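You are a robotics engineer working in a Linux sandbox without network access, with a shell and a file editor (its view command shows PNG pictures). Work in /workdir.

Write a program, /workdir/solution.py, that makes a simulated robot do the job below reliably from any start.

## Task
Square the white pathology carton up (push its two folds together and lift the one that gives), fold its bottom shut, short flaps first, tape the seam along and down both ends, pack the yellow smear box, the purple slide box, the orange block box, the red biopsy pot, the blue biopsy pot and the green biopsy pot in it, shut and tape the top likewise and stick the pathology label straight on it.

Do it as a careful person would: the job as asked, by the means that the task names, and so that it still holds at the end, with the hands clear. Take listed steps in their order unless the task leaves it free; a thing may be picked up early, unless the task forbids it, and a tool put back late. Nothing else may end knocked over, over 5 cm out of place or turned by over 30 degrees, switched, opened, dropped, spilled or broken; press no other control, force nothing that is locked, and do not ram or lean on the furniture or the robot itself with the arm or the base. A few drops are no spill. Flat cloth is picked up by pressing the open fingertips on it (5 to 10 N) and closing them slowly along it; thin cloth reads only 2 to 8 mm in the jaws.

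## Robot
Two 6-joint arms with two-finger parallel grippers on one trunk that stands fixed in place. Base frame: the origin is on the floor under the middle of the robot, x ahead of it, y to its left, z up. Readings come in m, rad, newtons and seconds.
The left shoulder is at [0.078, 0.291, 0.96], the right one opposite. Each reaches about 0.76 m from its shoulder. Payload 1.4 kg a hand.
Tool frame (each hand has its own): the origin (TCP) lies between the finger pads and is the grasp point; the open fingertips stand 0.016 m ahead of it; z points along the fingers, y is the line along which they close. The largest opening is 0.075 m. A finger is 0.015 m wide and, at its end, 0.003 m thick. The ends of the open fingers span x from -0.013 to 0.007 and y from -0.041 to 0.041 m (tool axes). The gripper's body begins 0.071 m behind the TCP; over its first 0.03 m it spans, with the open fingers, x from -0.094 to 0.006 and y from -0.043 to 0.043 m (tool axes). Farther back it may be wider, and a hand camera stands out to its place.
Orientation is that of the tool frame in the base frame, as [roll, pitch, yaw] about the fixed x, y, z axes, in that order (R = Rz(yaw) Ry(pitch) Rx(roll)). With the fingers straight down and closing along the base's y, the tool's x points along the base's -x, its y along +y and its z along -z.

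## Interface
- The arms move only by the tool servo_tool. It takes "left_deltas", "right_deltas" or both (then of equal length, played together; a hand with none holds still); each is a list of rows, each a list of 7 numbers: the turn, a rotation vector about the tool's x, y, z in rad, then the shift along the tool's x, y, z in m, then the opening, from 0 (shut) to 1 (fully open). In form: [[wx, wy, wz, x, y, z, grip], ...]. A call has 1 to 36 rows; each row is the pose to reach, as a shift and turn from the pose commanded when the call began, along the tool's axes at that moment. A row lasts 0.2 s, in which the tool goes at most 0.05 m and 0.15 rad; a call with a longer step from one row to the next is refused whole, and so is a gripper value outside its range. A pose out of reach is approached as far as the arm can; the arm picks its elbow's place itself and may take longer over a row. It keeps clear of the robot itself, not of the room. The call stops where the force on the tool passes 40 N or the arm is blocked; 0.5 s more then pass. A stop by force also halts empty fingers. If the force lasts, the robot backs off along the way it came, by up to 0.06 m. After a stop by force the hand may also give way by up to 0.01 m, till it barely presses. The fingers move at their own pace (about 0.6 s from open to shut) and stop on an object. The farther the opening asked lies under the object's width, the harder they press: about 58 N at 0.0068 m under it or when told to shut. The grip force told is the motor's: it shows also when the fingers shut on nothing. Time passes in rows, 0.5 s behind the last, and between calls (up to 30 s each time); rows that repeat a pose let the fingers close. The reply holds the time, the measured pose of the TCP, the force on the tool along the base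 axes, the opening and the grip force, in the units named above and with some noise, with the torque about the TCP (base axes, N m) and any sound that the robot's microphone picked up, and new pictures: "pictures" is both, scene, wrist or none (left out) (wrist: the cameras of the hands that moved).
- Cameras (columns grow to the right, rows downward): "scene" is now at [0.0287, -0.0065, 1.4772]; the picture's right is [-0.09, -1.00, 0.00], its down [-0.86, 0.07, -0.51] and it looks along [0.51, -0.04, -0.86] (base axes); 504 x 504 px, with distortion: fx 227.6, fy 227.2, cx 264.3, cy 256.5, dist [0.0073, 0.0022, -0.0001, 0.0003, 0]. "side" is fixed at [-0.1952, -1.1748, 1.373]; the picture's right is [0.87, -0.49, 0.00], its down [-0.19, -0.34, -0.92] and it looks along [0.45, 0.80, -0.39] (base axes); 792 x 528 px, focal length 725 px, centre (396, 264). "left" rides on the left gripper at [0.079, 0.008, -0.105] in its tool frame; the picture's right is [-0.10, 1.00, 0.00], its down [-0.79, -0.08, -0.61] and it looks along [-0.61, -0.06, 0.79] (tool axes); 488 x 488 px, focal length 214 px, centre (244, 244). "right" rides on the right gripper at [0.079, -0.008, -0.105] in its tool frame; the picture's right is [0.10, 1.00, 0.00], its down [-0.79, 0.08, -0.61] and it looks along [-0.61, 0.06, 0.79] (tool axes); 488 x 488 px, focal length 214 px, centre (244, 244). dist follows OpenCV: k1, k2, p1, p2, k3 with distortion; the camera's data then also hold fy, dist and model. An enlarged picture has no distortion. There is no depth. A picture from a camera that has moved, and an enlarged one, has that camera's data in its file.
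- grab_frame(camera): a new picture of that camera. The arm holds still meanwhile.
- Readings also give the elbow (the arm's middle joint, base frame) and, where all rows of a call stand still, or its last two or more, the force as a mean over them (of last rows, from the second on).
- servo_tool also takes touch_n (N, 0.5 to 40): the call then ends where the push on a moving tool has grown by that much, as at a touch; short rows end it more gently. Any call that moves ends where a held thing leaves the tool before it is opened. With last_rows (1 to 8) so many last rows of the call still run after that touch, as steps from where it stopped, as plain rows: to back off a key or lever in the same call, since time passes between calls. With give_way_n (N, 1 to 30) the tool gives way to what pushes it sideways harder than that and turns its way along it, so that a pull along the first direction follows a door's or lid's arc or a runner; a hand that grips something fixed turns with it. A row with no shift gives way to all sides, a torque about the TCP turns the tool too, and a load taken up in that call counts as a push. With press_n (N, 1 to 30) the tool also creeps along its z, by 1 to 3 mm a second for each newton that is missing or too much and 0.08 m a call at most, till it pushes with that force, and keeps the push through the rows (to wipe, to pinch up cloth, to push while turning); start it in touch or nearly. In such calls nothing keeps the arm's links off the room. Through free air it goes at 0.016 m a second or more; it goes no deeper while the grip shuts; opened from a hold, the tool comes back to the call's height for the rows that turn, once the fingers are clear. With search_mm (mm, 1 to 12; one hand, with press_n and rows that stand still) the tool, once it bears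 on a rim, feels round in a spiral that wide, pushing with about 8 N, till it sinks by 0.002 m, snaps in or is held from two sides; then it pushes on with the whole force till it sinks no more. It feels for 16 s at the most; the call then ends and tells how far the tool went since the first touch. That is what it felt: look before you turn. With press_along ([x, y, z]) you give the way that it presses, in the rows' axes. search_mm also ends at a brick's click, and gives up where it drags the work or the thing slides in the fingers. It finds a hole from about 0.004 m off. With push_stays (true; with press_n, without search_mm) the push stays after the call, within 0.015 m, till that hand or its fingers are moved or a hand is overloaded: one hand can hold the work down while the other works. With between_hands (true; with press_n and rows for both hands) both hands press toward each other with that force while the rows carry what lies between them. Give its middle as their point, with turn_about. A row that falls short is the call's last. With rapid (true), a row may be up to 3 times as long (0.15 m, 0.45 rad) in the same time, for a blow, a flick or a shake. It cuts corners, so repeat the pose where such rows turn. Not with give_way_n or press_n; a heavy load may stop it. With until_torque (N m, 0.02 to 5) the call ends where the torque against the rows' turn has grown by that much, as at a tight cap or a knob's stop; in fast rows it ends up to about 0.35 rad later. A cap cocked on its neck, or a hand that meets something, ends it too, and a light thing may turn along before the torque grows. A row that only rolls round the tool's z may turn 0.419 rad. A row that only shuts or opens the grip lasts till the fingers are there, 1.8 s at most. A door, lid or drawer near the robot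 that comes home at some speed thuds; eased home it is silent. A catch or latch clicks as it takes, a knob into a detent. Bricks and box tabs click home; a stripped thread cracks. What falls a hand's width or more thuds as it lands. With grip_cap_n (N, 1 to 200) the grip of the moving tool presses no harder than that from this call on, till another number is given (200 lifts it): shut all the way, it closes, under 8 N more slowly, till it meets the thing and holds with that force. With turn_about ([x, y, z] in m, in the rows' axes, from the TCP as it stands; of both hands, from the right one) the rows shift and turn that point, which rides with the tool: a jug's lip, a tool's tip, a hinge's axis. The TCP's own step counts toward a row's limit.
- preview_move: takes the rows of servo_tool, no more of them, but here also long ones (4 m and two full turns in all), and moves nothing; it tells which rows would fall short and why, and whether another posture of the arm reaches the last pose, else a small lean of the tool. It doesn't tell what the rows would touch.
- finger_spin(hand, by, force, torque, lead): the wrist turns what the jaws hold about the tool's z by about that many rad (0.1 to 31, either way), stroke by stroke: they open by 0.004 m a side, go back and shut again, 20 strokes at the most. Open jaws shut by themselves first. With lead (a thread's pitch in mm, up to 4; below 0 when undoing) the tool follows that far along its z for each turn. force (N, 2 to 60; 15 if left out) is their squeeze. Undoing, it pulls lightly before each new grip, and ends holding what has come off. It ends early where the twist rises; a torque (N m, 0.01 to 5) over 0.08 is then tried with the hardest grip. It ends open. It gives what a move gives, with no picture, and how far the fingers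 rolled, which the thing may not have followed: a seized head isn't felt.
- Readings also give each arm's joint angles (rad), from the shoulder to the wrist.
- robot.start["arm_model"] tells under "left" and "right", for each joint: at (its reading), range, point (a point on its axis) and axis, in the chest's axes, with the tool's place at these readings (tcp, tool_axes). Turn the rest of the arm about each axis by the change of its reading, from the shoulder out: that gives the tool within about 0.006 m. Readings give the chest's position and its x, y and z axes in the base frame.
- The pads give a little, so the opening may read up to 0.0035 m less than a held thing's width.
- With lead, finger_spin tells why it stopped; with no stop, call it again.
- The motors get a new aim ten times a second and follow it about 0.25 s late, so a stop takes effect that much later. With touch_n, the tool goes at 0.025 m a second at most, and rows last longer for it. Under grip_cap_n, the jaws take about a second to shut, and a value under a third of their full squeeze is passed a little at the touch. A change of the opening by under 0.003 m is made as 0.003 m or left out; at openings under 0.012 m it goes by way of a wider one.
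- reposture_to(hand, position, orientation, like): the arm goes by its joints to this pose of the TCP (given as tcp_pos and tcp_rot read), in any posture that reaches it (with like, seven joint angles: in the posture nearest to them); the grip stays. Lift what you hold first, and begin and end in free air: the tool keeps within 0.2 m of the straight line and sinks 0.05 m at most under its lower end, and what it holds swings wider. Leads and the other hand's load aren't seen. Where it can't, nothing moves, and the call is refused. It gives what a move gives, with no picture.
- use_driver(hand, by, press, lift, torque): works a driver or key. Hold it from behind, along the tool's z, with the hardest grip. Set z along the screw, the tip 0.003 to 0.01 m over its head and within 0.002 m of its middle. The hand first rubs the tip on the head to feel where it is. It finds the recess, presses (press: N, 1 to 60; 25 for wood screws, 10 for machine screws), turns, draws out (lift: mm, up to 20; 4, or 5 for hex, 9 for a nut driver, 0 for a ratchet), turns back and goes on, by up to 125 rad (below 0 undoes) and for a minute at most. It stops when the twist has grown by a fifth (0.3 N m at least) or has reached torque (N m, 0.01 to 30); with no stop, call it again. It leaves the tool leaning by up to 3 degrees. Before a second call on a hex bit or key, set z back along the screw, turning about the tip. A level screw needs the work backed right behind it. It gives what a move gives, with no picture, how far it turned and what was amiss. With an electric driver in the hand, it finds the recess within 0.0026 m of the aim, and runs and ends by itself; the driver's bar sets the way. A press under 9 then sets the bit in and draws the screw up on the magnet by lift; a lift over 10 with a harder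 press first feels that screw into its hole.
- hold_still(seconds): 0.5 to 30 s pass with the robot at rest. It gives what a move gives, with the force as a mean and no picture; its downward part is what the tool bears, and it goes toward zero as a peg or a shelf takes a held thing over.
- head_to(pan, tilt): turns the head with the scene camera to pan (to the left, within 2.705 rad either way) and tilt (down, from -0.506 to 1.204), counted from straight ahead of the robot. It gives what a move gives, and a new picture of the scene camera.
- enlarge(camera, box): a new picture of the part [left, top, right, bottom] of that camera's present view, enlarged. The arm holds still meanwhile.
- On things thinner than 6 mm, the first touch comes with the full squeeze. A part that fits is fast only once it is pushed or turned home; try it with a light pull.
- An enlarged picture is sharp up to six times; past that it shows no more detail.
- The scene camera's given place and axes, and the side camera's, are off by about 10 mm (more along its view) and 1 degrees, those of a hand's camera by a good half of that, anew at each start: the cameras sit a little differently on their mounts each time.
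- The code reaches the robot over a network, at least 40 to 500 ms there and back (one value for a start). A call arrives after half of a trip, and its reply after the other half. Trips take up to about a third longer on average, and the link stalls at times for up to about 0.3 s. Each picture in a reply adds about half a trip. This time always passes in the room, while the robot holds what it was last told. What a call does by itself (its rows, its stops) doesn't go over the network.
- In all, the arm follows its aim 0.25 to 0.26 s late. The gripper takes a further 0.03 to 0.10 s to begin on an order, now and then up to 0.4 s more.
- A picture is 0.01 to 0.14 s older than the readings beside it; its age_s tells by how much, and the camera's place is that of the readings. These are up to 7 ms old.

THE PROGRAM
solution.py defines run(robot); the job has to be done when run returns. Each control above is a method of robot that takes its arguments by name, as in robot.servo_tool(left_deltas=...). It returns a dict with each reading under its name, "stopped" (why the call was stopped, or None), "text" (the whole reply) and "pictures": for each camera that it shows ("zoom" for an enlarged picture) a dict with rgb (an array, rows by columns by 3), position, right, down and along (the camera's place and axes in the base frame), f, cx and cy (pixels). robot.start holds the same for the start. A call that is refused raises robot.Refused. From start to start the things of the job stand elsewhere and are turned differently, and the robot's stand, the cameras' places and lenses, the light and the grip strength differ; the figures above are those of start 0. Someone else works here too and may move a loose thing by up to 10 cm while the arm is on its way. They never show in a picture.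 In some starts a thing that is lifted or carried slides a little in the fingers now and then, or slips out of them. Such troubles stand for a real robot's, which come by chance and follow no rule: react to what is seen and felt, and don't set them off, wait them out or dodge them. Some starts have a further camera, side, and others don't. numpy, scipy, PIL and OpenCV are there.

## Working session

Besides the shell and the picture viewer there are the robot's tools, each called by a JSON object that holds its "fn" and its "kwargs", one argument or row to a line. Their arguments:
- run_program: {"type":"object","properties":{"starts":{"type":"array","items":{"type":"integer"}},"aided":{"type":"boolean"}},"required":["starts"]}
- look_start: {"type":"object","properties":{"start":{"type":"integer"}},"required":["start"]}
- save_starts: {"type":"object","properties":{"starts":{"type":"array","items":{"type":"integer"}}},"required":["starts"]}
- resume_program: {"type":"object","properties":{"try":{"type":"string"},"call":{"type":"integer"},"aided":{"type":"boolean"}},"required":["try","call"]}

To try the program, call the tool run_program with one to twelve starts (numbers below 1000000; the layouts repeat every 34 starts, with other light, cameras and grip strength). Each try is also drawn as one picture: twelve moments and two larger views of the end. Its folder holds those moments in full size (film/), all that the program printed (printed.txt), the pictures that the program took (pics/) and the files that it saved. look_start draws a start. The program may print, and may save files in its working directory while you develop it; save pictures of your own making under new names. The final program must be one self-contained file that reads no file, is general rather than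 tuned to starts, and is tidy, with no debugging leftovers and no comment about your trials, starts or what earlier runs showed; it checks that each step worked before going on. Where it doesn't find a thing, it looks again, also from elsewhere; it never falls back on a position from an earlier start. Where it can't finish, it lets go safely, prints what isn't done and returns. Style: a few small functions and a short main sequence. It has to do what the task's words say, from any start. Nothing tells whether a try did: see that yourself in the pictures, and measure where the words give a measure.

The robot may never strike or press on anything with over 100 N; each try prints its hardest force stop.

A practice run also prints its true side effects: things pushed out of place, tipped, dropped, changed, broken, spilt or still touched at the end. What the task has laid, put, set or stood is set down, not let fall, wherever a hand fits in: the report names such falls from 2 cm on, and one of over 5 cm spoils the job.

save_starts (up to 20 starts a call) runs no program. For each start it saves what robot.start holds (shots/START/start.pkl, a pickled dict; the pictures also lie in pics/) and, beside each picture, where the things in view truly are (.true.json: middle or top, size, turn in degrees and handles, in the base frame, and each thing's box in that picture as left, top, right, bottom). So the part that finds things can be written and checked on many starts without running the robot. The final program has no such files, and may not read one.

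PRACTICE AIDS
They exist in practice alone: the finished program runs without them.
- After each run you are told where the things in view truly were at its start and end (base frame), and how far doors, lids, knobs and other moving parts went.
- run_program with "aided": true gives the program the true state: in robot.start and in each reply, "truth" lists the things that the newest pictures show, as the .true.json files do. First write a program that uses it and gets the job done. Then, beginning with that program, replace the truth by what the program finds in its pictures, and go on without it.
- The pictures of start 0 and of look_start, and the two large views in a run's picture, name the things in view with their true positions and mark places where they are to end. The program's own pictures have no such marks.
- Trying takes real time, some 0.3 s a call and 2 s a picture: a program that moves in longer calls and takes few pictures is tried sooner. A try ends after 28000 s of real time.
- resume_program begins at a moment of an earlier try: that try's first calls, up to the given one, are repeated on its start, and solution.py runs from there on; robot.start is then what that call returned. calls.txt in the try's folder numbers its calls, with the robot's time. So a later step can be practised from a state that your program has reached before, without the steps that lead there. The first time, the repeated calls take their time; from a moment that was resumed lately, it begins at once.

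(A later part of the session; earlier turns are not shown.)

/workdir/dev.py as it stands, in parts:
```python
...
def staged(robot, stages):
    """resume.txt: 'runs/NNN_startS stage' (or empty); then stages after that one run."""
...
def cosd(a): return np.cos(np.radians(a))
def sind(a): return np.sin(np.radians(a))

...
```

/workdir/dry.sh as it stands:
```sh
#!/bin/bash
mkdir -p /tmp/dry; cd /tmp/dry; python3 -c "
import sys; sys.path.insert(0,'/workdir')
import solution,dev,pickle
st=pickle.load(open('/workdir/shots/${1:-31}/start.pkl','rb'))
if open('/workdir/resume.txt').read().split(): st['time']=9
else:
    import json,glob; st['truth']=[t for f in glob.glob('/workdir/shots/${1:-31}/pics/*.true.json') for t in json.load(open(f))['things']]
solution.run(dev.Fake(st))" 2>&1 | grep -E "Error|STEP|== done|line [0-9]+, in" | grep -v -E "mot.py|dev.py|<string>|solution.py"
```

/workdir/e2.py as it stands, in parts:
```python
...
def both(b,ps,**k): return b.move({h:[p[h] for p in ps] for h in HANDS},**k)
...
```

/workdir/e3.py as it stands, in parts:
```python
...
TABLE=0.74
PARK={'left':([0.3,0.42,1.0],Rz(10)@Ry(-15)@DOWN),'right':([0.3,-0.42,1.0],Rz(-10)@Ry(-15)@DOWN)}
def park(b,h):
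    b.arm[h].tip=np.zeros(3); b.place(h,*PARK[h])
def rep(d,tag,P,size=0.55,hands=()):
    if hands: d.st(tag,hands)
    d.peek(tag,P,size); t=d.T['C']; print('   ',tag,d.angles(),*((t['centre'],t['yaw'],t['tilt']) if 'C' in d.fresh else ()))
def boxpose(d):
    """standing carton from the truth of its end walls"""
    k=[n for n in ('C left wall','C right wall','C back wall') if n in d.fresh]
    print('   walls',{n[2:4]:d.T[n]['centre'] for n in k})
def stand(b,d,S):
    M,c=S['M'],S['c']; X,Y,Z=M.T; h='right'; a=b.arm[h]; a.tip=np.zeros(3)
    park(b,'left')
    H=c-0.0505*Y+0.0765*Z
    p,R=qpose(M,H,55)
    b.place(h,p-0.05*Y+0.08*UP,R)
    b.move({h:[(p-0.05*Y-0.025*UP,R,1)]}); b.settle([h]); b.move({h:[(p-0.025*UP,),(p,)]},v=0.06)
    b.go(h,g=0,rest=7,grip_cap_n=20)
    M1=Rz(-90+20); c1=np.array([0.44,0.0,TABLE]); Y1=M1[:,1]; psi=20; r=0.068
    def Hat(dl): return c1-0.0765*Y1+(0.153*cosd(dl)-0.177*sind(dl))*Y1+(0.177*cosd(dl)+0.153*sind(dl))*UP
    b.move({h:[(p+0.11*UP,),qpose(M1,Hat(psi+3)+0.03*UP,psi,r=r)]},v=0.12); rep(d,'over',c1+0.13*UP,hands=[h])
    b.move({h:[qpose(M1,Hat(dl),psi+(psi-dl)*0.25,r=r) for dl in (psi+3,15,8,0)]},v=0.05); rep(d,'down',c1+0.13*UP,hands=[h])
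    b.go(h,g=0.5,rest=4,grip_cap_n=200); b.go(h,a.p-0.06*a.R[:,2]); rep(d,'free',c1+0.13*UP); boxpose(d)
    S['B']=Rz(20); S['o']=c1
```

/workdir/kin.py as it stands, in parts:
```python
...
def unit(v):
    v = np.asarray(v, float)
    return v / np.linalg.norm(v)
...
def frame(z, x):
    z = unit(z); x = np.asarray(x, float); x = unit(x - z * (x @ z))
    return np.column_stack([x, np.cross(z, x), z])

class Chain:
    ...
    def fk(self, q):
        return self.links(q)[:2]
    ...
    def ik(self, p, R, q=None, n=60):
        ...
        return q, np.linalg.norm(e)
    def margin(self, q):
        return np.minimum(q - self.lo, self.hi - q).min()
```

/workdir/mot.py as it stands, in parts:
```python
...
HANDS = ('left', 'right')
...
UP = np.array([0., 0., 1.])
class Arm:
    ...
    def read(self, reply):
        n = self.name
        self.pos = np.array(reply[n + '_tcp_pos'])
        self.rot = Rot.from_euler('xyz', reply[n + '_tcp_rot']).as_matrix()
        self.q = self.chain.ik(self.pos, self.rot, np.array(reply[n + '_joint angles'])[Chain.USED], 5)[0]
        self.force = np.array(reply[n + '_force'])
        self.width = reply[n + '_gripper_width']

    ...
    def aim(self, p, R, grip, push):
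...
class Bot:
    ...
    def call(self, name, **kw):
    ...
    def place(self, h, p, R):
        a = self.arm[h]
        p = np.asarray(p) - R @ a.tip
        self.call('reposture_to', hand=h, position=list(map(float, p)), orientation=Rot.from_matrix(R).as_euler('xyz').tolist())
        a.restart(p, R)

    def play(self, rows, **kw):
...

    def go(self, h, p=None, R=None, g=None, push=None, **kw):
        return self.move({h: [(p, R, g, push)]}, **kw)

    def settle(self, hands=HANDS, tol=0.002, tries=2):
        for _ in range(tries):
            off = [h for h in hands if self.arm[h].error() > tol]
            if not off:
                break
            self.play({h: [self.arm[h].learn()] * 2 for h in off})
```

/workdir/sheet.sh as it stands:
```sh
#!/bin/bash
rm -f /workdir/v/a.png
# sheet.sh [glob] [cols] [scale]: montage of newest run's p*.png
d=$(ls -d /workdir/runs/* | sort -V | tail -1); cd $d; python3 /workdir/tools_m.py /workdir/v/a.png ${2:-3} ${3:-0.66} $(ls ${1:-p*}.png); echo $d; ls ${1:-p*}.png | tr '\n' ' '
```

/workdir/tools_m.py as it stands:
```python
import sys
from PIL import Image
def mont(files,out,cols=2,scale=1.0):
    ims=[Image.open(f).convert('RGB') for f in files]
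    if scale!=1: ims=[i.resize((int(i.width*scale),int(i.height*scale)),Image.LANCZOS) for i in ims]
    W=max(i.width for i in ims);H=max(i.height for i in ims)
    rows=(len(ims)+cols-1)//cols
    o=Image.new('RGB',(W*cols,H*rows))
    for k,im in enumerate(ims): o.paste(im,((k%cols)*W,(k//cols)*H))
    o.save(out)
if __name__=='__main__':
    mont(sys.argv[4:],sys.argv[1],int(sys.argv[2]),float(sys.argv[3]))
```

{"fn": "resume_program", "kwargs": {
  "try": "runs/021_start31",
  "call": 27,
  "aided": true
}}

```text
start 31: the program ran to its end; ended at 82 s after 14 calls; force stops 0; side effects: none; picture: runs/038_start31/film.png
truly, at the start (base frame, m): white pathology carton middle [0.418, -0.034, 0.742], turned -77.0 degrees; yellow smear box middle [0.347, 0.215, 0.755], turned 24.0 degrees; white pathology carton inside top [0.375, -0.044, 0.818], turned -77.0 degrees; purple slide box middle [0.283, 0.373, 0.759], turned 25.0 degrees; orange block box middle [0.315, 0.294, 0.761], turned 18.0 degrees; red biopsy pot middle [0.371, 0.408, 0.765], turned 22.0 degrees; blue biopsy pot middle [0.403, 0.33, 0.765], turned 22.0 degrees; green biopsy pot middle [0.435, 0.251, 0.765], turned 22.0 degrees; pathology label middle [0.34, -0.571, 0.815], turned -72.0 degrees; specimen tray middle [0.352, 0.309, 0.746], turned 22.0 degrees; white pathology carton left bottom flap middle [0.328, -0.019, 0.748], turned to 0.0 degrees (shut 90.0, open 0.0); white pathology carton front bottom flap middle [0.332, -0.054, 0.742], turned to 0.0 degrees (shut 90.0, open 0.0); white pathology carton left wall middle [0.41, 0.0, 0.748], turned to 2.0 degrees (shut 90.0, open 0.0); white pathology carton back bottom flap middle [0.366, -0.2, 0.751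], turned to 0.0 degrees (shut 90.0, open 0.0); white pathology carton back wall middle [0.453, -0.18, 0.751], turned to 178.0 degrees (shut 90.0, open 0.0); white pathology carton left top flap middle [0.493, 0.02, 0.748], turned to 0.0 degrees (shut 90.0, open 0.0)
truly, at the end (base frame, m): white pathology carton middle [0.332, -0.03, 0.866], turned -68.0 degrees; yellow smear box middle [0.347, 0.215, 0.755], turned 24.0 degrees; white pathology carton inside top [0.403, -0.001, 0.911], turned -68.0 degrees; purple slide box middle [0.283, 0.373, 0.759], turned 25.0 degrees; orange block box middle [0.315, 0.294, 0.761], turned 18.0 degrees; red biopsy pot middle [0.371, 0.408, 0.765], turned 22.0 degrees; blue biopsy pot middle [0.403, 0.33, 0.765], turned 22.0 degrees; green biopsy pot middle [0.435, 0.251, 0.765], turned 22.0 degrees; pathology label middle [0.34, -0.571, 0.815], turned -72.0 degrees; white pathology carton back bottom flap middle [0.474, 0.016, 0.955], turned to 5.9 degrees (shut 90.0, open 0.0); white pathology carton right bottom flap middle [0.447, -0.11, 0.951], turned to -0.0 degrees (shut 90.0, open 0.0); white pathology carton front bottom flap middle [0.332, -0.03, 0.955], turned to 0.0 degrees (shut 90.0, open 0.0); white pathology carton left bottom flap middle [0.363, 0.097, 0.951], turned to 0.0 degrees (shut 90.0, open 0.0); white pathology carton back wall middle [0.478, 0.018, 0.866], turned to 94.1 degrees (shut 90.0, open 0.0); white pathology carton right wall middle [0.447, -0.11, 0.866], turned to 85.9 degrees (shut 90.0, open 0.0); white pathology carton left wall middle [0.363, 0.097, 0.866], turned to 85.9 degrees (shut 90.0, open 0.0)
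truly, parts that move: white pathology carton left bottom flap turns from 90 (shut) to 0 (open) degrees: 0 at the start, 0 to 0 on the way, 0 at the end; white pathology carton front bottom flap turns from 90 (shut) to 0 (open) degrees: 0 at the start, 0 to 0 on the way, 0 at the end; white pathology carton left wall turns from 90 (shut) to 0 (open) degrees: 2 at the start, 2 to 86.8 on the way, 85.9 at the end; white pathology carton back bottom flap turns from 90 (shut) to 0 (open) degrees: 0 at the start, -10.5 to 20.1 on the way, 5.9 at the end; white pathology carton back wall turns from 90 (shut) to 0 (open) degrees: 178 at the start, 93.2 to 178 on the way, 94.1 at the end; white pathology carton left top flap turns from 90 (shut) to 0 (open) degrees: 0 at the start, 0 to 0 on the way, 0 at the end; white pathology carton right wall turns from 90 (shut) to 0 (open) degrees: 86.3 at the start, 84.1 to 86.8 on the way, 85.9 at the end; white pathology carton right bottom flap turns from 90 (shut) to 0 (open) degrees: -0 at the start, -0 to -0 on the way, -0 at the end
over | r [410 -8 1055] e[-3 1 -1] r[0 0 0] F[0 -1 -1] 
    over bbf=-1 bw=96 fbf=0 lbf=0 lw=84 rbf=-0 rw=84 [0.303, -0.035, 0.885] -72.0 70
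down | r [474 15 989] e[-11 -1 10] r[0 1 0] F[4 1 -3] 
    down bbf=20 bw=93 fbf=0 lbf=0 lw=87 rbf=-0 rw=87 [0.346, -0.025, 0.868] -71.0 90
    free bbf=6 bw=94 fbf=0 lbf=0 lw=86 rbf=-0 rw=86 [0.332, -0.03, 0.866] -68.0 90
   walls {'le': [0.363, 0.097, 0.866], 'ri': [0.447, -0.11, 0.866], 'ba': [0.478, 0.018, 0.866]}
== done stand call 41 t 82.0
```

```bash
cd /workdir && ./sheet.sh "p*" 3 0.55
```

```text
/workdir/runs/038_start31
p00_over.png p01_down.png p02_free.png 
```

View /workdir/v/a.png

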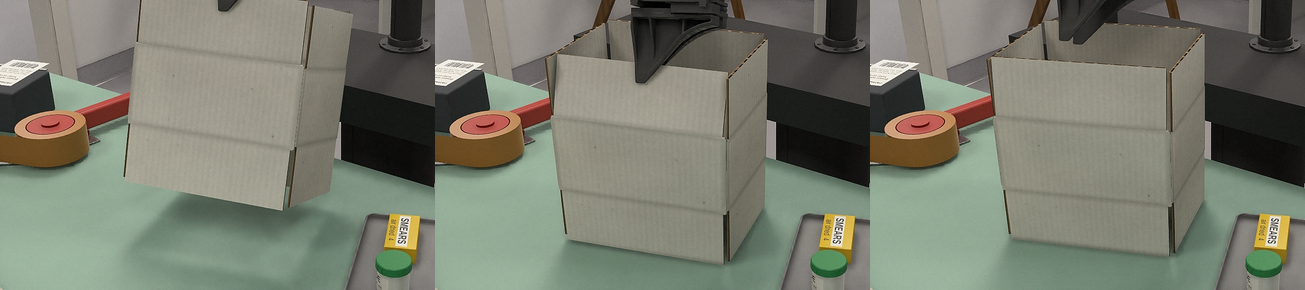

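```bash
cd /workdir && cat >> e3.py <<'EOF'
def locate(d,S):
    T=d.T; l,r=np.array(T['C left wall']['centre']),np.array(T['C right wall']['centre'])
    V=unit((l-r)*[1,1,0]); S['B']=np.column_stack([np.cross(V,UP),V,UP]); S['o']=(l+r)/2; S['hinge']=S['o'][2]+0.0505; S['o'][2]=TABLE
def endtool(B,s,gam=40,pitch=15):
    U,V,Z=B.T; return frame(-s*sind(gam)*V+cosd(gam)*(sind(pitch)*U-cosd(pitch)*Z),s*V)
ENDS=(('left',1),('right',-1))
def shorts(b,d,S):
    locate(d,S); B,o,zh=S['B'],S['o'],S['hinge']; U,V,Z=B.T; top=o+(zh-TABLE)*Z
    for h in HANDS: b.arm[h].tip=np.array([-0.003,0,0.016])
    def at(a,rho=0.055,off=0.004): return {h:(top+s*(0.110-rho*sind(a)+off*cosd(a))*V+(rho*cosd(a)+off*sind(a))*Z,endtool(B,s),0) for h,s in ENDS}
    def hi(dv,dz): return {h:(top+s*dv*V+dz*Z,endtool(B,s),0) for h,s in ENDS}
    for h,w in hi(0.15,0.09).items(): b.place(h,*w[:2])
    both(b,[at(-25)]); b.settle()
    for a1 in (90,130):
        both(b,[at(a) for a in range(-25 if a1==90 else 20,a1+1,5)],v=0.08,rest=3); rep(d,f's{a1}',top,hands=HANDS)
        both(b,[at(a) for a in range(a1,10,-10)],v=0.1,rest=3); rep(d,f'r{a1}',top)
    both(b,[hi(0.15,0.09)]); b.call('hold_still',seconds=10); rep(d,'later',top); boxpose(d)
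EOF
echo -n "runs/038_start31 stand" > resume.txt; cat > solution.py <<'EOF'
import sys; sys.path.insert(0,'/workdir')
from e3 import *
def run(robot): staged(robot,[square,stand,shorts])
EOF
./dry.sh
```

```text
== done shorts call 55 t 82.0
```

{"fn": "resume_program", "kwargs": {
  "try": "runs/038_start31",
  "call": 41,
  "aided": true
}}

```text
start 31: the program ran to its end; ended at 123 s after 16 calls; force stops 0; side effects: none; picture: runs/039_start31/film.png
truly, at the start (base frame, m): white pathology carton middle [0.418, -0.034, 0.742], turned -77.0 degrees; yellow smear box middle [0.347, 0.215, 0.755], turned 24.0 degrees; white pathology carton inside top [0.375, -0.044, 0.818], turned -77.0 degrees; purple slide box middle [0.283, 0.373, 0.759], turned 25.0 degrees; orange block box middle [0.315, 0.294, 0.761], turned 18.0 degrees; red biopsy pot middle [0.371, 0.408, 0.765], turned 22.0 degrees; blue biopsy pot middle [0.403, 0.33, 0.765], turned 22.0 degrees; green biopsy pot middle [0.435, 0.251, 0.765], turned 22.0 degrees; pathology label middle [0.34, -0.571, 0.815], turned -72.0 degrees; specimen tray middle [0.352, 0.309, 0.746], turned 22.0 degrees; white pathology carton left bottom flap middle [0.328, -0.019, 0.748], turned to 0.0 degrees (shut 90.0, open 0.0); white pathology carton front bottom flap middle [0.332, -0.054, 0.742], turned to 0.0 degrees (shut 90.0, open 0.0); white pathology carton left wall middle [0.41, 0.0, 0.748], turned to 2.0 degrees (shut 90.0, open 0.0); white pathology carton back bottom flap middle [0.366, -0.2, 0.751], turned to 0.0 degrees (shut 90.0, open 0.0); white pathology carton back wall middle [0.453, -0.18, 0.751], turned to 178.0 degrees (shut 90.0, open 0.0); white pathology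 carton left top flap middle [0.493, 0.02, 0.748], turned to 0.0 degrees (shut 90.0, open 0.0)
truly, at the end (base frame, m): white pathology carton middle [0.381, -0.035, 0.866], turned -98.0 degrees; yellow smear box middle [0.347, 0.215, 0.755], turned 24.0 degrees; white pathology carton inside top [0.457, -0.046, 0.911], turned -98.0 degrees; purple slide box middle [0.283, 0.373, 0.759], turned 25.0 degrees; orange block box middle [0.315, 0.294, 0.761], turned 18.0 degrees; red biopsy pot middle [0.371, 0.408, 0.765], turned 22.0 degrees; blue biopsy pot middle [0.403, 0.33, 0.765], turned 22.0 degrees; green biopsy pot middle [0.435, 0.251, 0.765], turned 22.0 degrees; pathology label middle [0.34, -0.571, 0.815], turned -72.0 degrees; white pathology carton right bottom flap middle [0.44, -0.165, 0.951], turned to 1.5 degrees (shut 90.0, open 0.0); white pathology carton back bottom flap middle [0.525, -0.075, 0.955], turned to 6.4 degrees (shut 90.0, open 0.0); white pathology carton right wall middle [0.44, -0.166, 0.866], turned to 82.3 degrees (shut 90.0, open 0.0); white pathology carton front bottom flap middle [0.381, -0.035, 0.955], turned to -0.7 degrees (shut 90.0, open 0.0); white pathology carton left bottom flap middle [0.471, 0.055, 0.951], turned to -0.0 degrees (shut 90.0, open 0.0); white pathology carton back wall middle [0.53, -0.076, 0.866], turned to 97.7 degrees (shut 90.0, open 0.0); white pathology carton left wall middle [0.471, 0.055, 0.866], turned to 82.3 degrees (shut 90.0, open 0.0)
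truly, parts that move: white pathology carton left bottom flap turns from 90 (shut) to 0 (open) degrees: 0 at the start, 0 to 0 on the way, -0 at the end; white pathology carton front bottom flap turns from 90 (shut) to 0 (open) degrees: 0 at the start, -0.7 to 0 on the way, -0.7 at the end; white pathology carton left wall turns from 90 (shut) to 0 (open) degrees: 2 at the start, 2 to 86.8 on the way, 82.3 at the end; white pathology carton back bottom flap turns from 90 (shut) to 0 (open) degrees: 0 at the start, -10.5 to 20.1 on the way, 6.4 at the end; white pathology carton back wall turns from 90 (shut) to 0 (open) degrees: 178 at the start, 93.2 to 178 on the way, 97.7 at the end; white pathology carton left top flap turns from 90 (shut) to 0 (open) degrees: 0 at the start, 0 to 0 on the way, 0 at the end; white pathology carton right wall turns from 90 (shut) to 0 (open) degrees: 86.3 at the start, 82 to 86.8 on the way, 82.3 at the end; white pathology carton right bottom flap turns from 90 (shut) to 0 (open) degrees: -0 at the start, -1.8 to 1.7 on the way, 1.5 at the end
s90 | l [384 43 921] e[0 -1 1] r[0 0 0] F[0 0 0] | r [428 -58 925] e[2 0 5] r[1 0 0] F[1 1 -2] 
    s90 bbf=6 bw=96 fbf=0 lbf=-0 lw=84 rbf=1 rw=84 [0.383, -0.05, 0.866] -100.0 90
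    r90 bbf=6 bw=96 fbf=0 lbf=-0 lw=84 rbf=1 rw=84 [0.383, -0.05, 0.866] -100.0 90
s130 | l [381 52 885] e[0 -2 1] r[0 0 0] F[0 0 0] | r [434 -63 901] e[5 4 16] r[1 -2 0] F[1 1 -4] 
    s130 bbf=6 bw=98 fbf=-1 lbf=-0 lw=82 rbf=2 rw=82 [0.384, -0.038, 0.866] -98.0 90
    r130 bbf=6 bw=98 fbf=-1 lbf=-0 lw=82 rbf=2 rw=82 [0.381, -0.035, 0.866] -98.0 90
    later bbf=6 bw=98 fbf=-1 lbf=-0 lw=82 rbf=2 rw=82 [0.381, -0.035, 0.866] -98.0 90
   walls {'le': [0.471, 0.055, 0.866], 'ri': [0.44, -0.166, 0.866], 'ba': [0.53, -0.076, 0.866]}
== done shorts call 57 t 122.9
```

```bash
cd /workdir && ./sheet.sh "p0[0124]*" 2 0.6
```

```text
/workdir/runs/039_start31
p00_s90.png p01_r90.png p02_s130.png p04_later.png 
```

View /workdir/v/a.png

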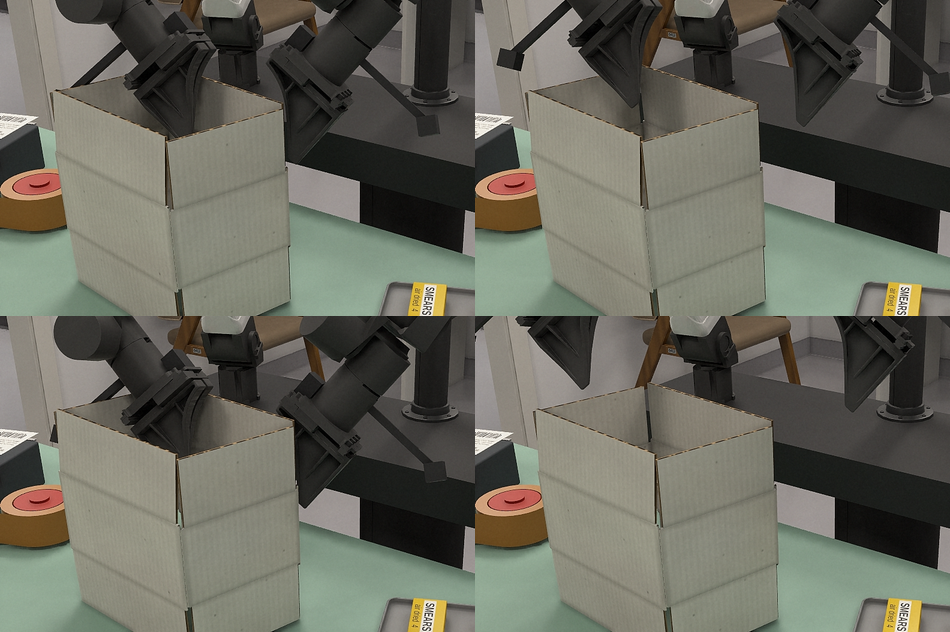

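```bash
cd /workdir && ls runs/039_start31/film; tail -16 runs/039_start31/calls.txt | tr '\n' ';'; python3 tools_m.py v/a.png 3 0.6 $(ls runs/039_start31/film/0[0-5]*)
```

```text
00_54s.png
01_60s.png
02_70s.png
03_78s.png
04_84s.png
05_89s.png
06_89s.png
07_95s.png
08_105s.png
09_112s.png
10_123s.png
11_123s.png
42 83.9 s reposture_to;43 85.3 s reposture_to;44 86.7 s servo_tool;45 87.8 s servo_tool;46 89.0 s servo_tool;47 95.2 s servo_tool;48 95.4 s enlarge;49 98.8 s servo_tool;50 99.0 s enlarge;51 105.4 s servo_tool;52 105.7 s enlarge;53 109.8 s servo_tool;54 110.1 s enlarge;55 112.2 s servo_tool;56 122.9 s hold_still;57 123.2 s enlarge;
```

View /workdir/v/a.png

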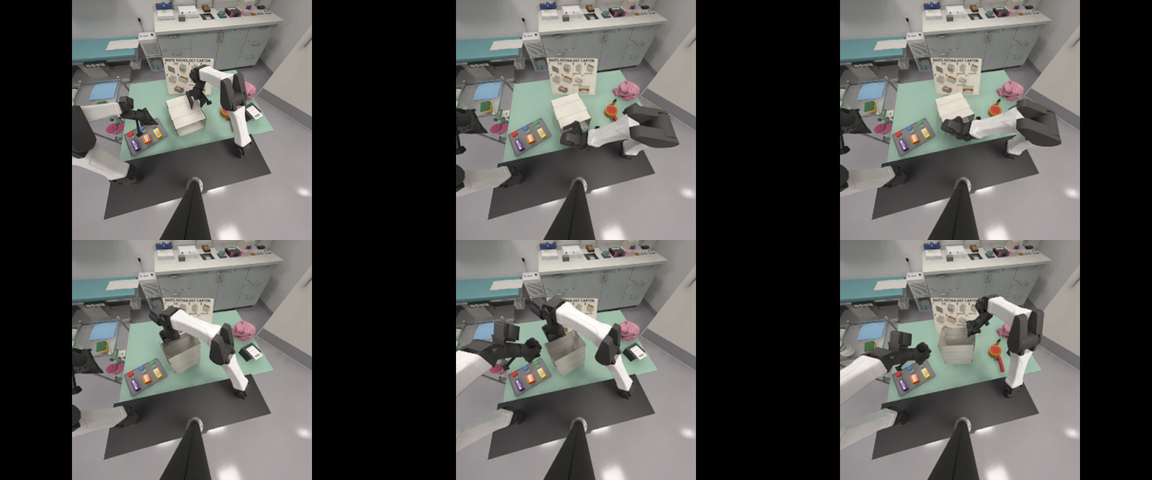

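```bash
cd /workdir && python3 - <<'EOF'
s=open('mot.py').read()
s=s.replace("""    def go(self, h, p=None""","""    def travel(self, goals, v=0.3, w=1.2):
        \"\"\"Free move: each tip goes straight to its goal (p, R, grip) while the tool turns the way its joints allow.\"\"\"
        rows, ends, n = {}, {}, 2
        for h, (p, R, grip) in goals.items():
            a = self.arm[h]
            ends[h] = a.goal, a.qd, a.chain.solve(np.asarray(p) - R @ a.tip, R, a.qd)
            n = max(n, np.linalg.norm(p - a.goal) / (0.2 * v), np.abs(ends[h][2] - a.qd).max() / (0.2 * w))
        n = int(np.ceil(1.3 * n))
        for h, (p, R, grip) in goals.items():
            a, (p0, q0, q1) = self.arm[h], ends[h]
            rows[h] = []
            for t in 0.5 - 0.5 * np.cos(np.pi * np.arange(1, n + 1) / n):
                q = q0 + (q1 - q0) * t
                Rt = a.chain.fk(q)[1]
                q = a.chain.ik(p0 + (p - p0) * t - Rt @ a.tip, Rt, q, 15)[0]
                a.qd = a.qd if np.abs(q - a.qd).max() < 0.5 else q
                rows[h].append(a.aim(*a.chain.fk(q), grip, np.zeros(3)))
        return self.play({h: r + r[-1:] for h, r in rows.items()})

    def go(self, h, p=None""")
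open('mot.py','w').write(s)
s=open('kin.py').read()
s=s.replace("""    def margin(self, q):""","""    def solve(self, p, R, q=None):
        seeds = [q, None] + [np.array([0, 0.3, 1.6, 0.5, 1.57 + a, r]) for a in (-0.8, 0.8) for r in (-1.5, 1.5)]
        for seed in seeds:
            q, miss = self.ik(p, R, seed, 40)
            if miss < 1e-3:
                return q
        raise ValueError(f'cannot reach {np.round(p, 3)}')
    def margin(self, q):""")
open('kin.py','w').write(s)
s=open('e3.py').read()
s=s.replace("b.arm[h].tip=np.zeros(3); b.place(h,*PARK[h])","b.arm[h].tip=np.zeros(3); b.travel({h:(*PARK[h],b.arm[h].grip)})")
s=s.replace("b.place(h,p-0.05*Y+0.08*UP,R)","b.travel({h:(p-0.05*Y+0.08*UP,R,1)})")
s=s.replace("for h,w in hi(0.15,0.09).items(): b.place(h,*w[:2])","b.travel(hi(0.15,0.11))").replace("endtool(B,s),0)","endtool(B,s),0.55)")
open('e3.py','w').write(s)
EOF
./dry.sh
```

```text
  File "/workdir/e3.py", line 38, in shorts
  File "/workdir/kin.py", line 71, in solve
    raise ValueError(f'cannot reach {np.round(p, 3)}')
ValueError: cannot reach [ 0.464 -0.158  1.036]
```

{"fn": "resume_program", "kwargs": {
  "try": "runs/038_start31",
  "call": 41,
  "aided": true
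}}

```text
start 31: the program crashed; ended at 82 s after 0 calls; force stops 0; side effects: none; picture: runs/040_start31/film.png
truly, at the start (base frame, m): white pathology carton middle [0.418, -0.034, 0.742], turned -77.0 degrees; yellow smear box middle [0.347, 0.215, 0.755], turned 24.0 degrees; white pathology carton inside top [0.375, -0.044, 0.818], turned -77.0 degrees; purple slide box middle [0.283, 0.373, 0.759], turned 25.0 degrees; orange block box middle [0.315, 0.294, 0.761], turned 18.0 degrees; red biopsy pot middle [0.371, 0.408, 0.765], turned 22.0 degrees; blue biopsy pot middle [0.403, 0.33, 0.765], turned 22.0 degrees; green biopsy pot middle [0.435, 0.251, 0.765], turned 22.0 degrees; pathology label middle [0.34, -0.571, 0.815], turned -72.0 degrees; specimen tray middle [0.352, 0.309, 0.746], turned 22.0 degrees; white pathology carton left bottom flap middle [0.328, -0.019, 0.748], turned to 0.0 degrees (shut 90.0, open 0.0); white pathology carton front bottom flap middle [0.332, -0.054, 0.742], turned to 0.0 degrees (shut 90.0, open 0.0); white pathology carton left wall middle [0.41, 0.0, 0.748], turned to 2.0 degrees (shut 90.0, open 0.0); white pathology carton back bottom flap middle [0.366, -0.2, 0.751], turned to 0.0 degrees (shut 90.0, open 0.0); white pathology carton back wall middle [0.453, -0.18, 0.751], turned to 178.0 degrees (shut 90.0, open 0.0); white pathology carton left top flap middle [0.493, 0.02, 0.748], turned to 0.0 degrees (shut 90.0, open 0.0)
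truly, at the end (base frame, m): white pathology carton middle [0.332, -0.03, 0.866], turned -68.0 degrees; yellow smear box middle [0.347, 0.215, 0.755], turned 24.0 degrees; white pathology carton inside top [0.403, -0.001, 0.911], turned -68.0 degrees; purple slide box middle [0.283, 0.373, 0.759], turned 25.0 degrees; orange block box middle [0.315, 0.294, 0.761], turned 18.0 degrees; red biopsy pot middle [0.371, 0.408, 0.765], turned 22.0 degrees; blue biopsy pot middle [0.403, 0.33, 0.765], turned 22.0 degrees; green biopsy pot middle [0.435, 0.251, 0.765], turned 22.0 degrees; pathology label middle [0.34, -0.571, 0.815], turned -72.0 degrees; white pathology carton back bottom flap middle [0.474, 0.016, 0.955], turned to 5.9 degrees (shut 90.0, open 0.0); white pathology carton right bottom flap middle [0.447, -0.11, 0.951], turned to -0.0 degrees (shut 90.0, open 0.0); white pathology carton front bottom flap middle [0.332, -0.03, 0.955], turned to 0.0 degrees (shut 90.0, open 0.0); white pathology carton left bottom flap middle [0.363, 0.097, 0.951], turned to 0.0 degrees (shut 90.0, open 0.0); white pathology carton back wall middle [0.478, 0.018, 0.866], turned to 94.1 degrees (shut 90.0, open 0.0); white pathology carton right wall middle [0.447, -0.11, 0.866], turned to 85.9 degrees (shut 90.0, open 0.0); white pathology carton left wall middle [0.363, 0.097, 0.866], turned to 85.9 degrees (shut 90.0, open 0.0)
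truly, parts that move: white pathology carton left bottom flap turns from 90 (shut) to 0 (open) degrees: 0 at the start, 0 to 0 on the way, 0 at the end; white pathology carton front bottom flap turns from 90 (shut) to 0 (open) degrees: 0 at the start, 0 to 0 on the way, 0 at the end; white pathology carton left wall turns from 90 (shut) to 0 (open) degrees: 2 at the start, 2 to 85.9 on the way, 85.9 at the end; white pathology carton back bottom flap turns from 90 (shut) to 0 (open) degrees: 0 at the start, 0 to 5.9 on the way, 5.9 at the end; white pathology carton back wall turns from 90 (shut) to 0 (open) degrees: 178 at the start, 94.1 to 178 on the way, 94.1 at the end; white pathology carton left top flap turns from 90 (shut) to 0 (open) degrees: 0 at the start, 0 to 0 on the way, 0 at the end; white pathology carton right bottom flap turns from 90 (shut) to 0 (open) degrees: -0 at the start, -0 to -0 on the way, -0 at the end; white pathology carton right wall turns from 90 (shut) to 0 (open) degrees: 85.9 at the start, 85.9 to 85.9 on the way, 85.9 at the end
Traceback (most recent call last):
  File "solution.py", line 3, in run
    def run(robot): staged(robot,[square,stand,shorts])
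                    ~~~~~~^^^^^^^^^^^^^^^^^^^^^^^^^^^^^
  File "/workdir/dev.py", line 70, in staged
    f(b, d, S)
    ~^^^^^^^^^
  File "/workdir/e3.py", line 38, in shorts
    b.travel(hi(0.15,0.11))
    ~~~~~~~~^^^^^^^^^^^^^^^
  File "/workdir/mot.py", line 136, in travel
    ends[h] = a.goal, a.qd, a.chain.solve(np.asarray(p) - R @ a.tip, R, a.qd)
                            ~~~~~~~~~~~~~^^^^^^^^^^^^^^^^^^^^^^^^^^^^^^^^^^^^
  File "/workdir/kin.py", line 71, in solve
    raise ValueError(f'cannot reach {np.round(p, 3)}')
ValueError: cannot reach [ 0.464 -0.158  1.036]
```

```bash
cd /workdir && ./sheet.sh "p0[0124]*" 2 0.6
```

```text
/workdir/runs/040_start31ls: cannot access 'p0[0124]*.png': No such file or directory
Traceback (most recent call last):
  File "/workdir/tools_m.py", line 12, in <module>
    mont(sys.argv[4:],sys.argv[1],int(sys.argv[2]),float(sys.argv[3]))
    ~~~~^^^^^^^^^^^^^^^^^^^^^^^^^^^^^^^^^^^^^^^^^^^^^^^^^^^^^^^^^^^^^^
  File "/workdir/tools_m.py", line 6, in mont
    W=max(i.width for i in ims);H=max(i.height for i in ims)
ValueError: max() iterable argument is empty
ls: cannot access 'p0[0124]*.png': No such file or directory
```

View /workdir/v/a.png

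```text
The path /workdir/v/a.png does not exist. Please provide a valid path.
```

```bash
cd /workdir && sed -i 's/def endtool(B,s,gam=40,pitch=15)/def endtool(B,s,gam=42,pitch=15)/; s/def hi(dv,dz): return {h:(top+s\*dv\*V+dz\*Z,endtool(B,s),0.55)/def hi(dv,dz): return {h:(top+s*dv*V+dz*Z,endtool(B,s,45,35),0.55)/' e3.py && ./dry.sh
```

```text
== done shorts call 54 t 82.0
```

{"fn": "resume_program", "kwargs": {
  "try": "runs/038_start31",
  "call": 41,
  "aided": true
}}

```text
start 31: the program ran to its end; ended at 123 s after 15 calls; force stops 0; side effects: none; picture: runs/041_start31/film.png
truly, at the start (base frame, m): white pathology carton middle [0.418, -0.034, 0.742], turned -77.0 degrees; yellow smear box middle [0.347, 0.215, 0.755], turned 24.0 degrees; white pathology carton inside top [0.375, -0.044, 0.818], turned -77.0 degrees; purple slide box middle [0.283, 0.373, 0.759], turned 25.0 degrees; orange block box middle [0.315, 0.294, 0.761], turned 18.0 degrees; red biopsy pot middle [0.371, 0.408, 0.765], turned 22.0 degrees; blue biopsy pot middle [0.403, 0.33, 0.765], turned 22.0 degrees; green biopsy pot middle [0.435, 0.251, 0.765], turned 22.0 degrees; pathology label middle [0.34, -0.571, 0.815], turned -72.0 degrees; specimen tray middle [0.352, 0.309, 0.746], turned 22.0 degrees; white pathology carton left bottom flap middle [0.328, -0.019, 0.748], turned to 0.0 degrees (shut 90.0, open 0.0); white pathology carton front bottom flap middle [0.332, -0.054, 0.742], turned to 0.0 degrees (shut 90.0, open 0.0); white pathology carton left wall middle [0.41, 0.0, 0.748], turned to 2.0 degrees (shut 90.0, open 0.0); white pathology carton back bottom flap middle [0.366, -0.2, 0.751], turned to 0.0 degrees (shut 90.0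, open 0.0); white pathology carton back wall middle [0.453, -0.18, 0.751], turned to 178.0 degrees (shut 90.0, open 0.0); white pathology carton left top flap middle [0.493, 0.02, 0.748], turned to 0.0 degrees (shut 90.0, open 0.0)
truly, at the end (base frame, m): white pathology carton middle [0.35, -0.101, 0.866], turned 10.0 degrees; yellow smear box middle [0.347, 0.215, 0.755], turned 24.0 degrees; white pathology carton inside top [0.337, -0.026, 0.911], turned 10.0 degrees; purple slide box middle [0.283, 0.373, 0.759], turned 25.0 degrees; orange block box middle [0.315, 0.294, 0.761], turned 18.0 degrees; red biopsy pot middle [0.371, 0.408, 0.765], turned 22.0 degrees; blue biopsy pot middle [0.403, 0.33, 0.765], turned 22.0 degrees; green biopsy pot middle [0.435, 0.251, 0.765], turned 22.0 degrees; pathology label middle [0.34, -0.571, 0.815], turned -72.0 degrees; white pathology carton front bottom flap middle [0.35, -0.1, 0.955], turned to 1.5 degrees (shut 90.0, open 0.0); white pathology carton back bottom flap middle [0.4, 0.04, 0.955], turned to 6.0 degrees (shut 90.0, open 0.0); white pathology carton right bottom flap middle [0.486, -0.011, 0.951], turned to -1.4 degrees (shut 90.0, open 0.0); white pathology carton back wall middle [0.399, 0.044, 0.866], turned to 119.3 degrees (shut 90.0, open 0.0); white pathology carton right wall middle [0.485, -0.011, 0.866], turned to 60.7 degrees (shut 90.0, open 0.0); white pathology carton left bottom flap middle [0.265, -0.047, 0.951], turned to -0.0 degrees (shut 90.0, open 0.0); white pathology carton left wall middle [0.265, -0.047, 0.866], turned to 60.7 degrees (shut 90.0, open 0.0)
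truly, parts that move: white pathology carton left bottom flap turns from 90 (shut) to 0 (open) degrees: 0 at the start, 0 to 1.6 on the way, -0 at the end; white pathology carton front bottom flap turns from 90 (shut) to 0 (open) degrees: 0 at the start, 0 to 1.8 on the way, 1.5 at the end; white pathology carton left wall turns from 90 (shut) to 0 (open) degrees: 2 at the start, 2 to 85.9 on the way, 60.7 at the end; white pathology carton back bottom flap turns from 90 (shut) to 0 (open) degrees: 0 at the start, 0 to 6 on the way, 6 at the end; white pathology carton back wall turns from 90 (shut) to 0 (open) degrees: 178 at the start, 94.1 to 178 on the way, 119.3 at the end; white pathology carton left top flap turns from 90 (shut) to 0 (open) degrees: 0 at the start, 0 to 0 on the way, -0 at the end; white pathology carton right bottom flap turns from 90 (shut) to 0 (open) degrees: -0 at the start, -2.8 to -0 on the way, -1.4 at the end; white pathology carton right wall turns from 90 (shut) to 0 (open) degrees: 85.9 at the start, 34.3 to 85.9 on the way, 60.7 at the end
s90 | l [385 48 925] e[1 3 4] r[0 0 0] F[2 -2 -3] | r [435 -63 924] e[9 -6 3] r[-1 -2 -1] F[-1 2 -1] 
    s90 bbf=6 bw=146 fbf=0 lbf=2 lw=34 rbf=-3 rw=34 [0.342, -0.045, 0.866] -8.0 90
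    r90 bbf=6 bw=124 fbf=0 lbf=2 lw=56 rbf=-1 rw=56 [0.355, -0.082, 0.874] -7.0 93
s130 | l [399 34 923] e[18 -20 39] r[-6 -6 -1] F[3 -2 -8] | r [429 -61 901] e[0 6 17] r[2 -1 0] F[2 1 -5] 
    s130 bbf=6 btf=-2 bw=143 fbf=2 lbf=-0 rbf=-3 rw=37 [0.339, -0.087, 0.866] 17.0 90
    r130 bbf=6 bw=119 fbf=2 lbf=-0 lw=61 rbf=-1 rw=61 [0.35, -0.101, 0.866] 10.0 90
    later bbf=6 bw=119 fbf=2 lbf=-0 lw=61 rbf=-1 rw=61 [0.35, -0.101, 0.866] 10.0 90
   walls {'le': [0.265, -0.047, 0.866], 'ri': [0.485, -0.011, 0.866], 'ba': [0.399, 0.044, 0.866]}
== done shorts call 56 t 122.6
```

```bash
cd /workdir && ./sheet.sh "p0[0124]*" 2 0.6
```

```text
/workdir/runs/041_start31
p00_s90.png p01_r90.png p02_s130.png p04_later.png 
```

View /workdir/v/a.png

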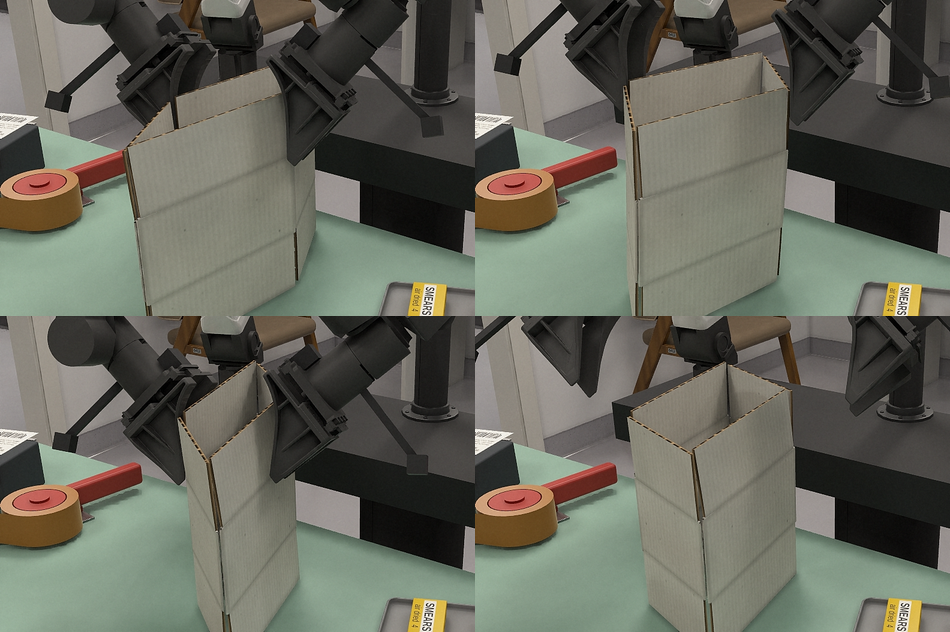

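```bash
cd /workdir; ls; wc -l *.py
```

```text
__pycache__
cnt
dev.py
dry.sh
e1.py
e2.py
e3.py
kin.py
mot.py
off.py
pics
rect.py
resume.txt
runs
sheet.sh
sheetn.sh
shots
solution.py
start0
tools_m.py
v
   95 dev.py
  136 e1.py
  130 e2.py
   43 e3.py
   73 kin.py
  158 mot.py
   11 off.py
    7 rect.py
    3 solution.py
   12 tools_m.py
  668 total
```

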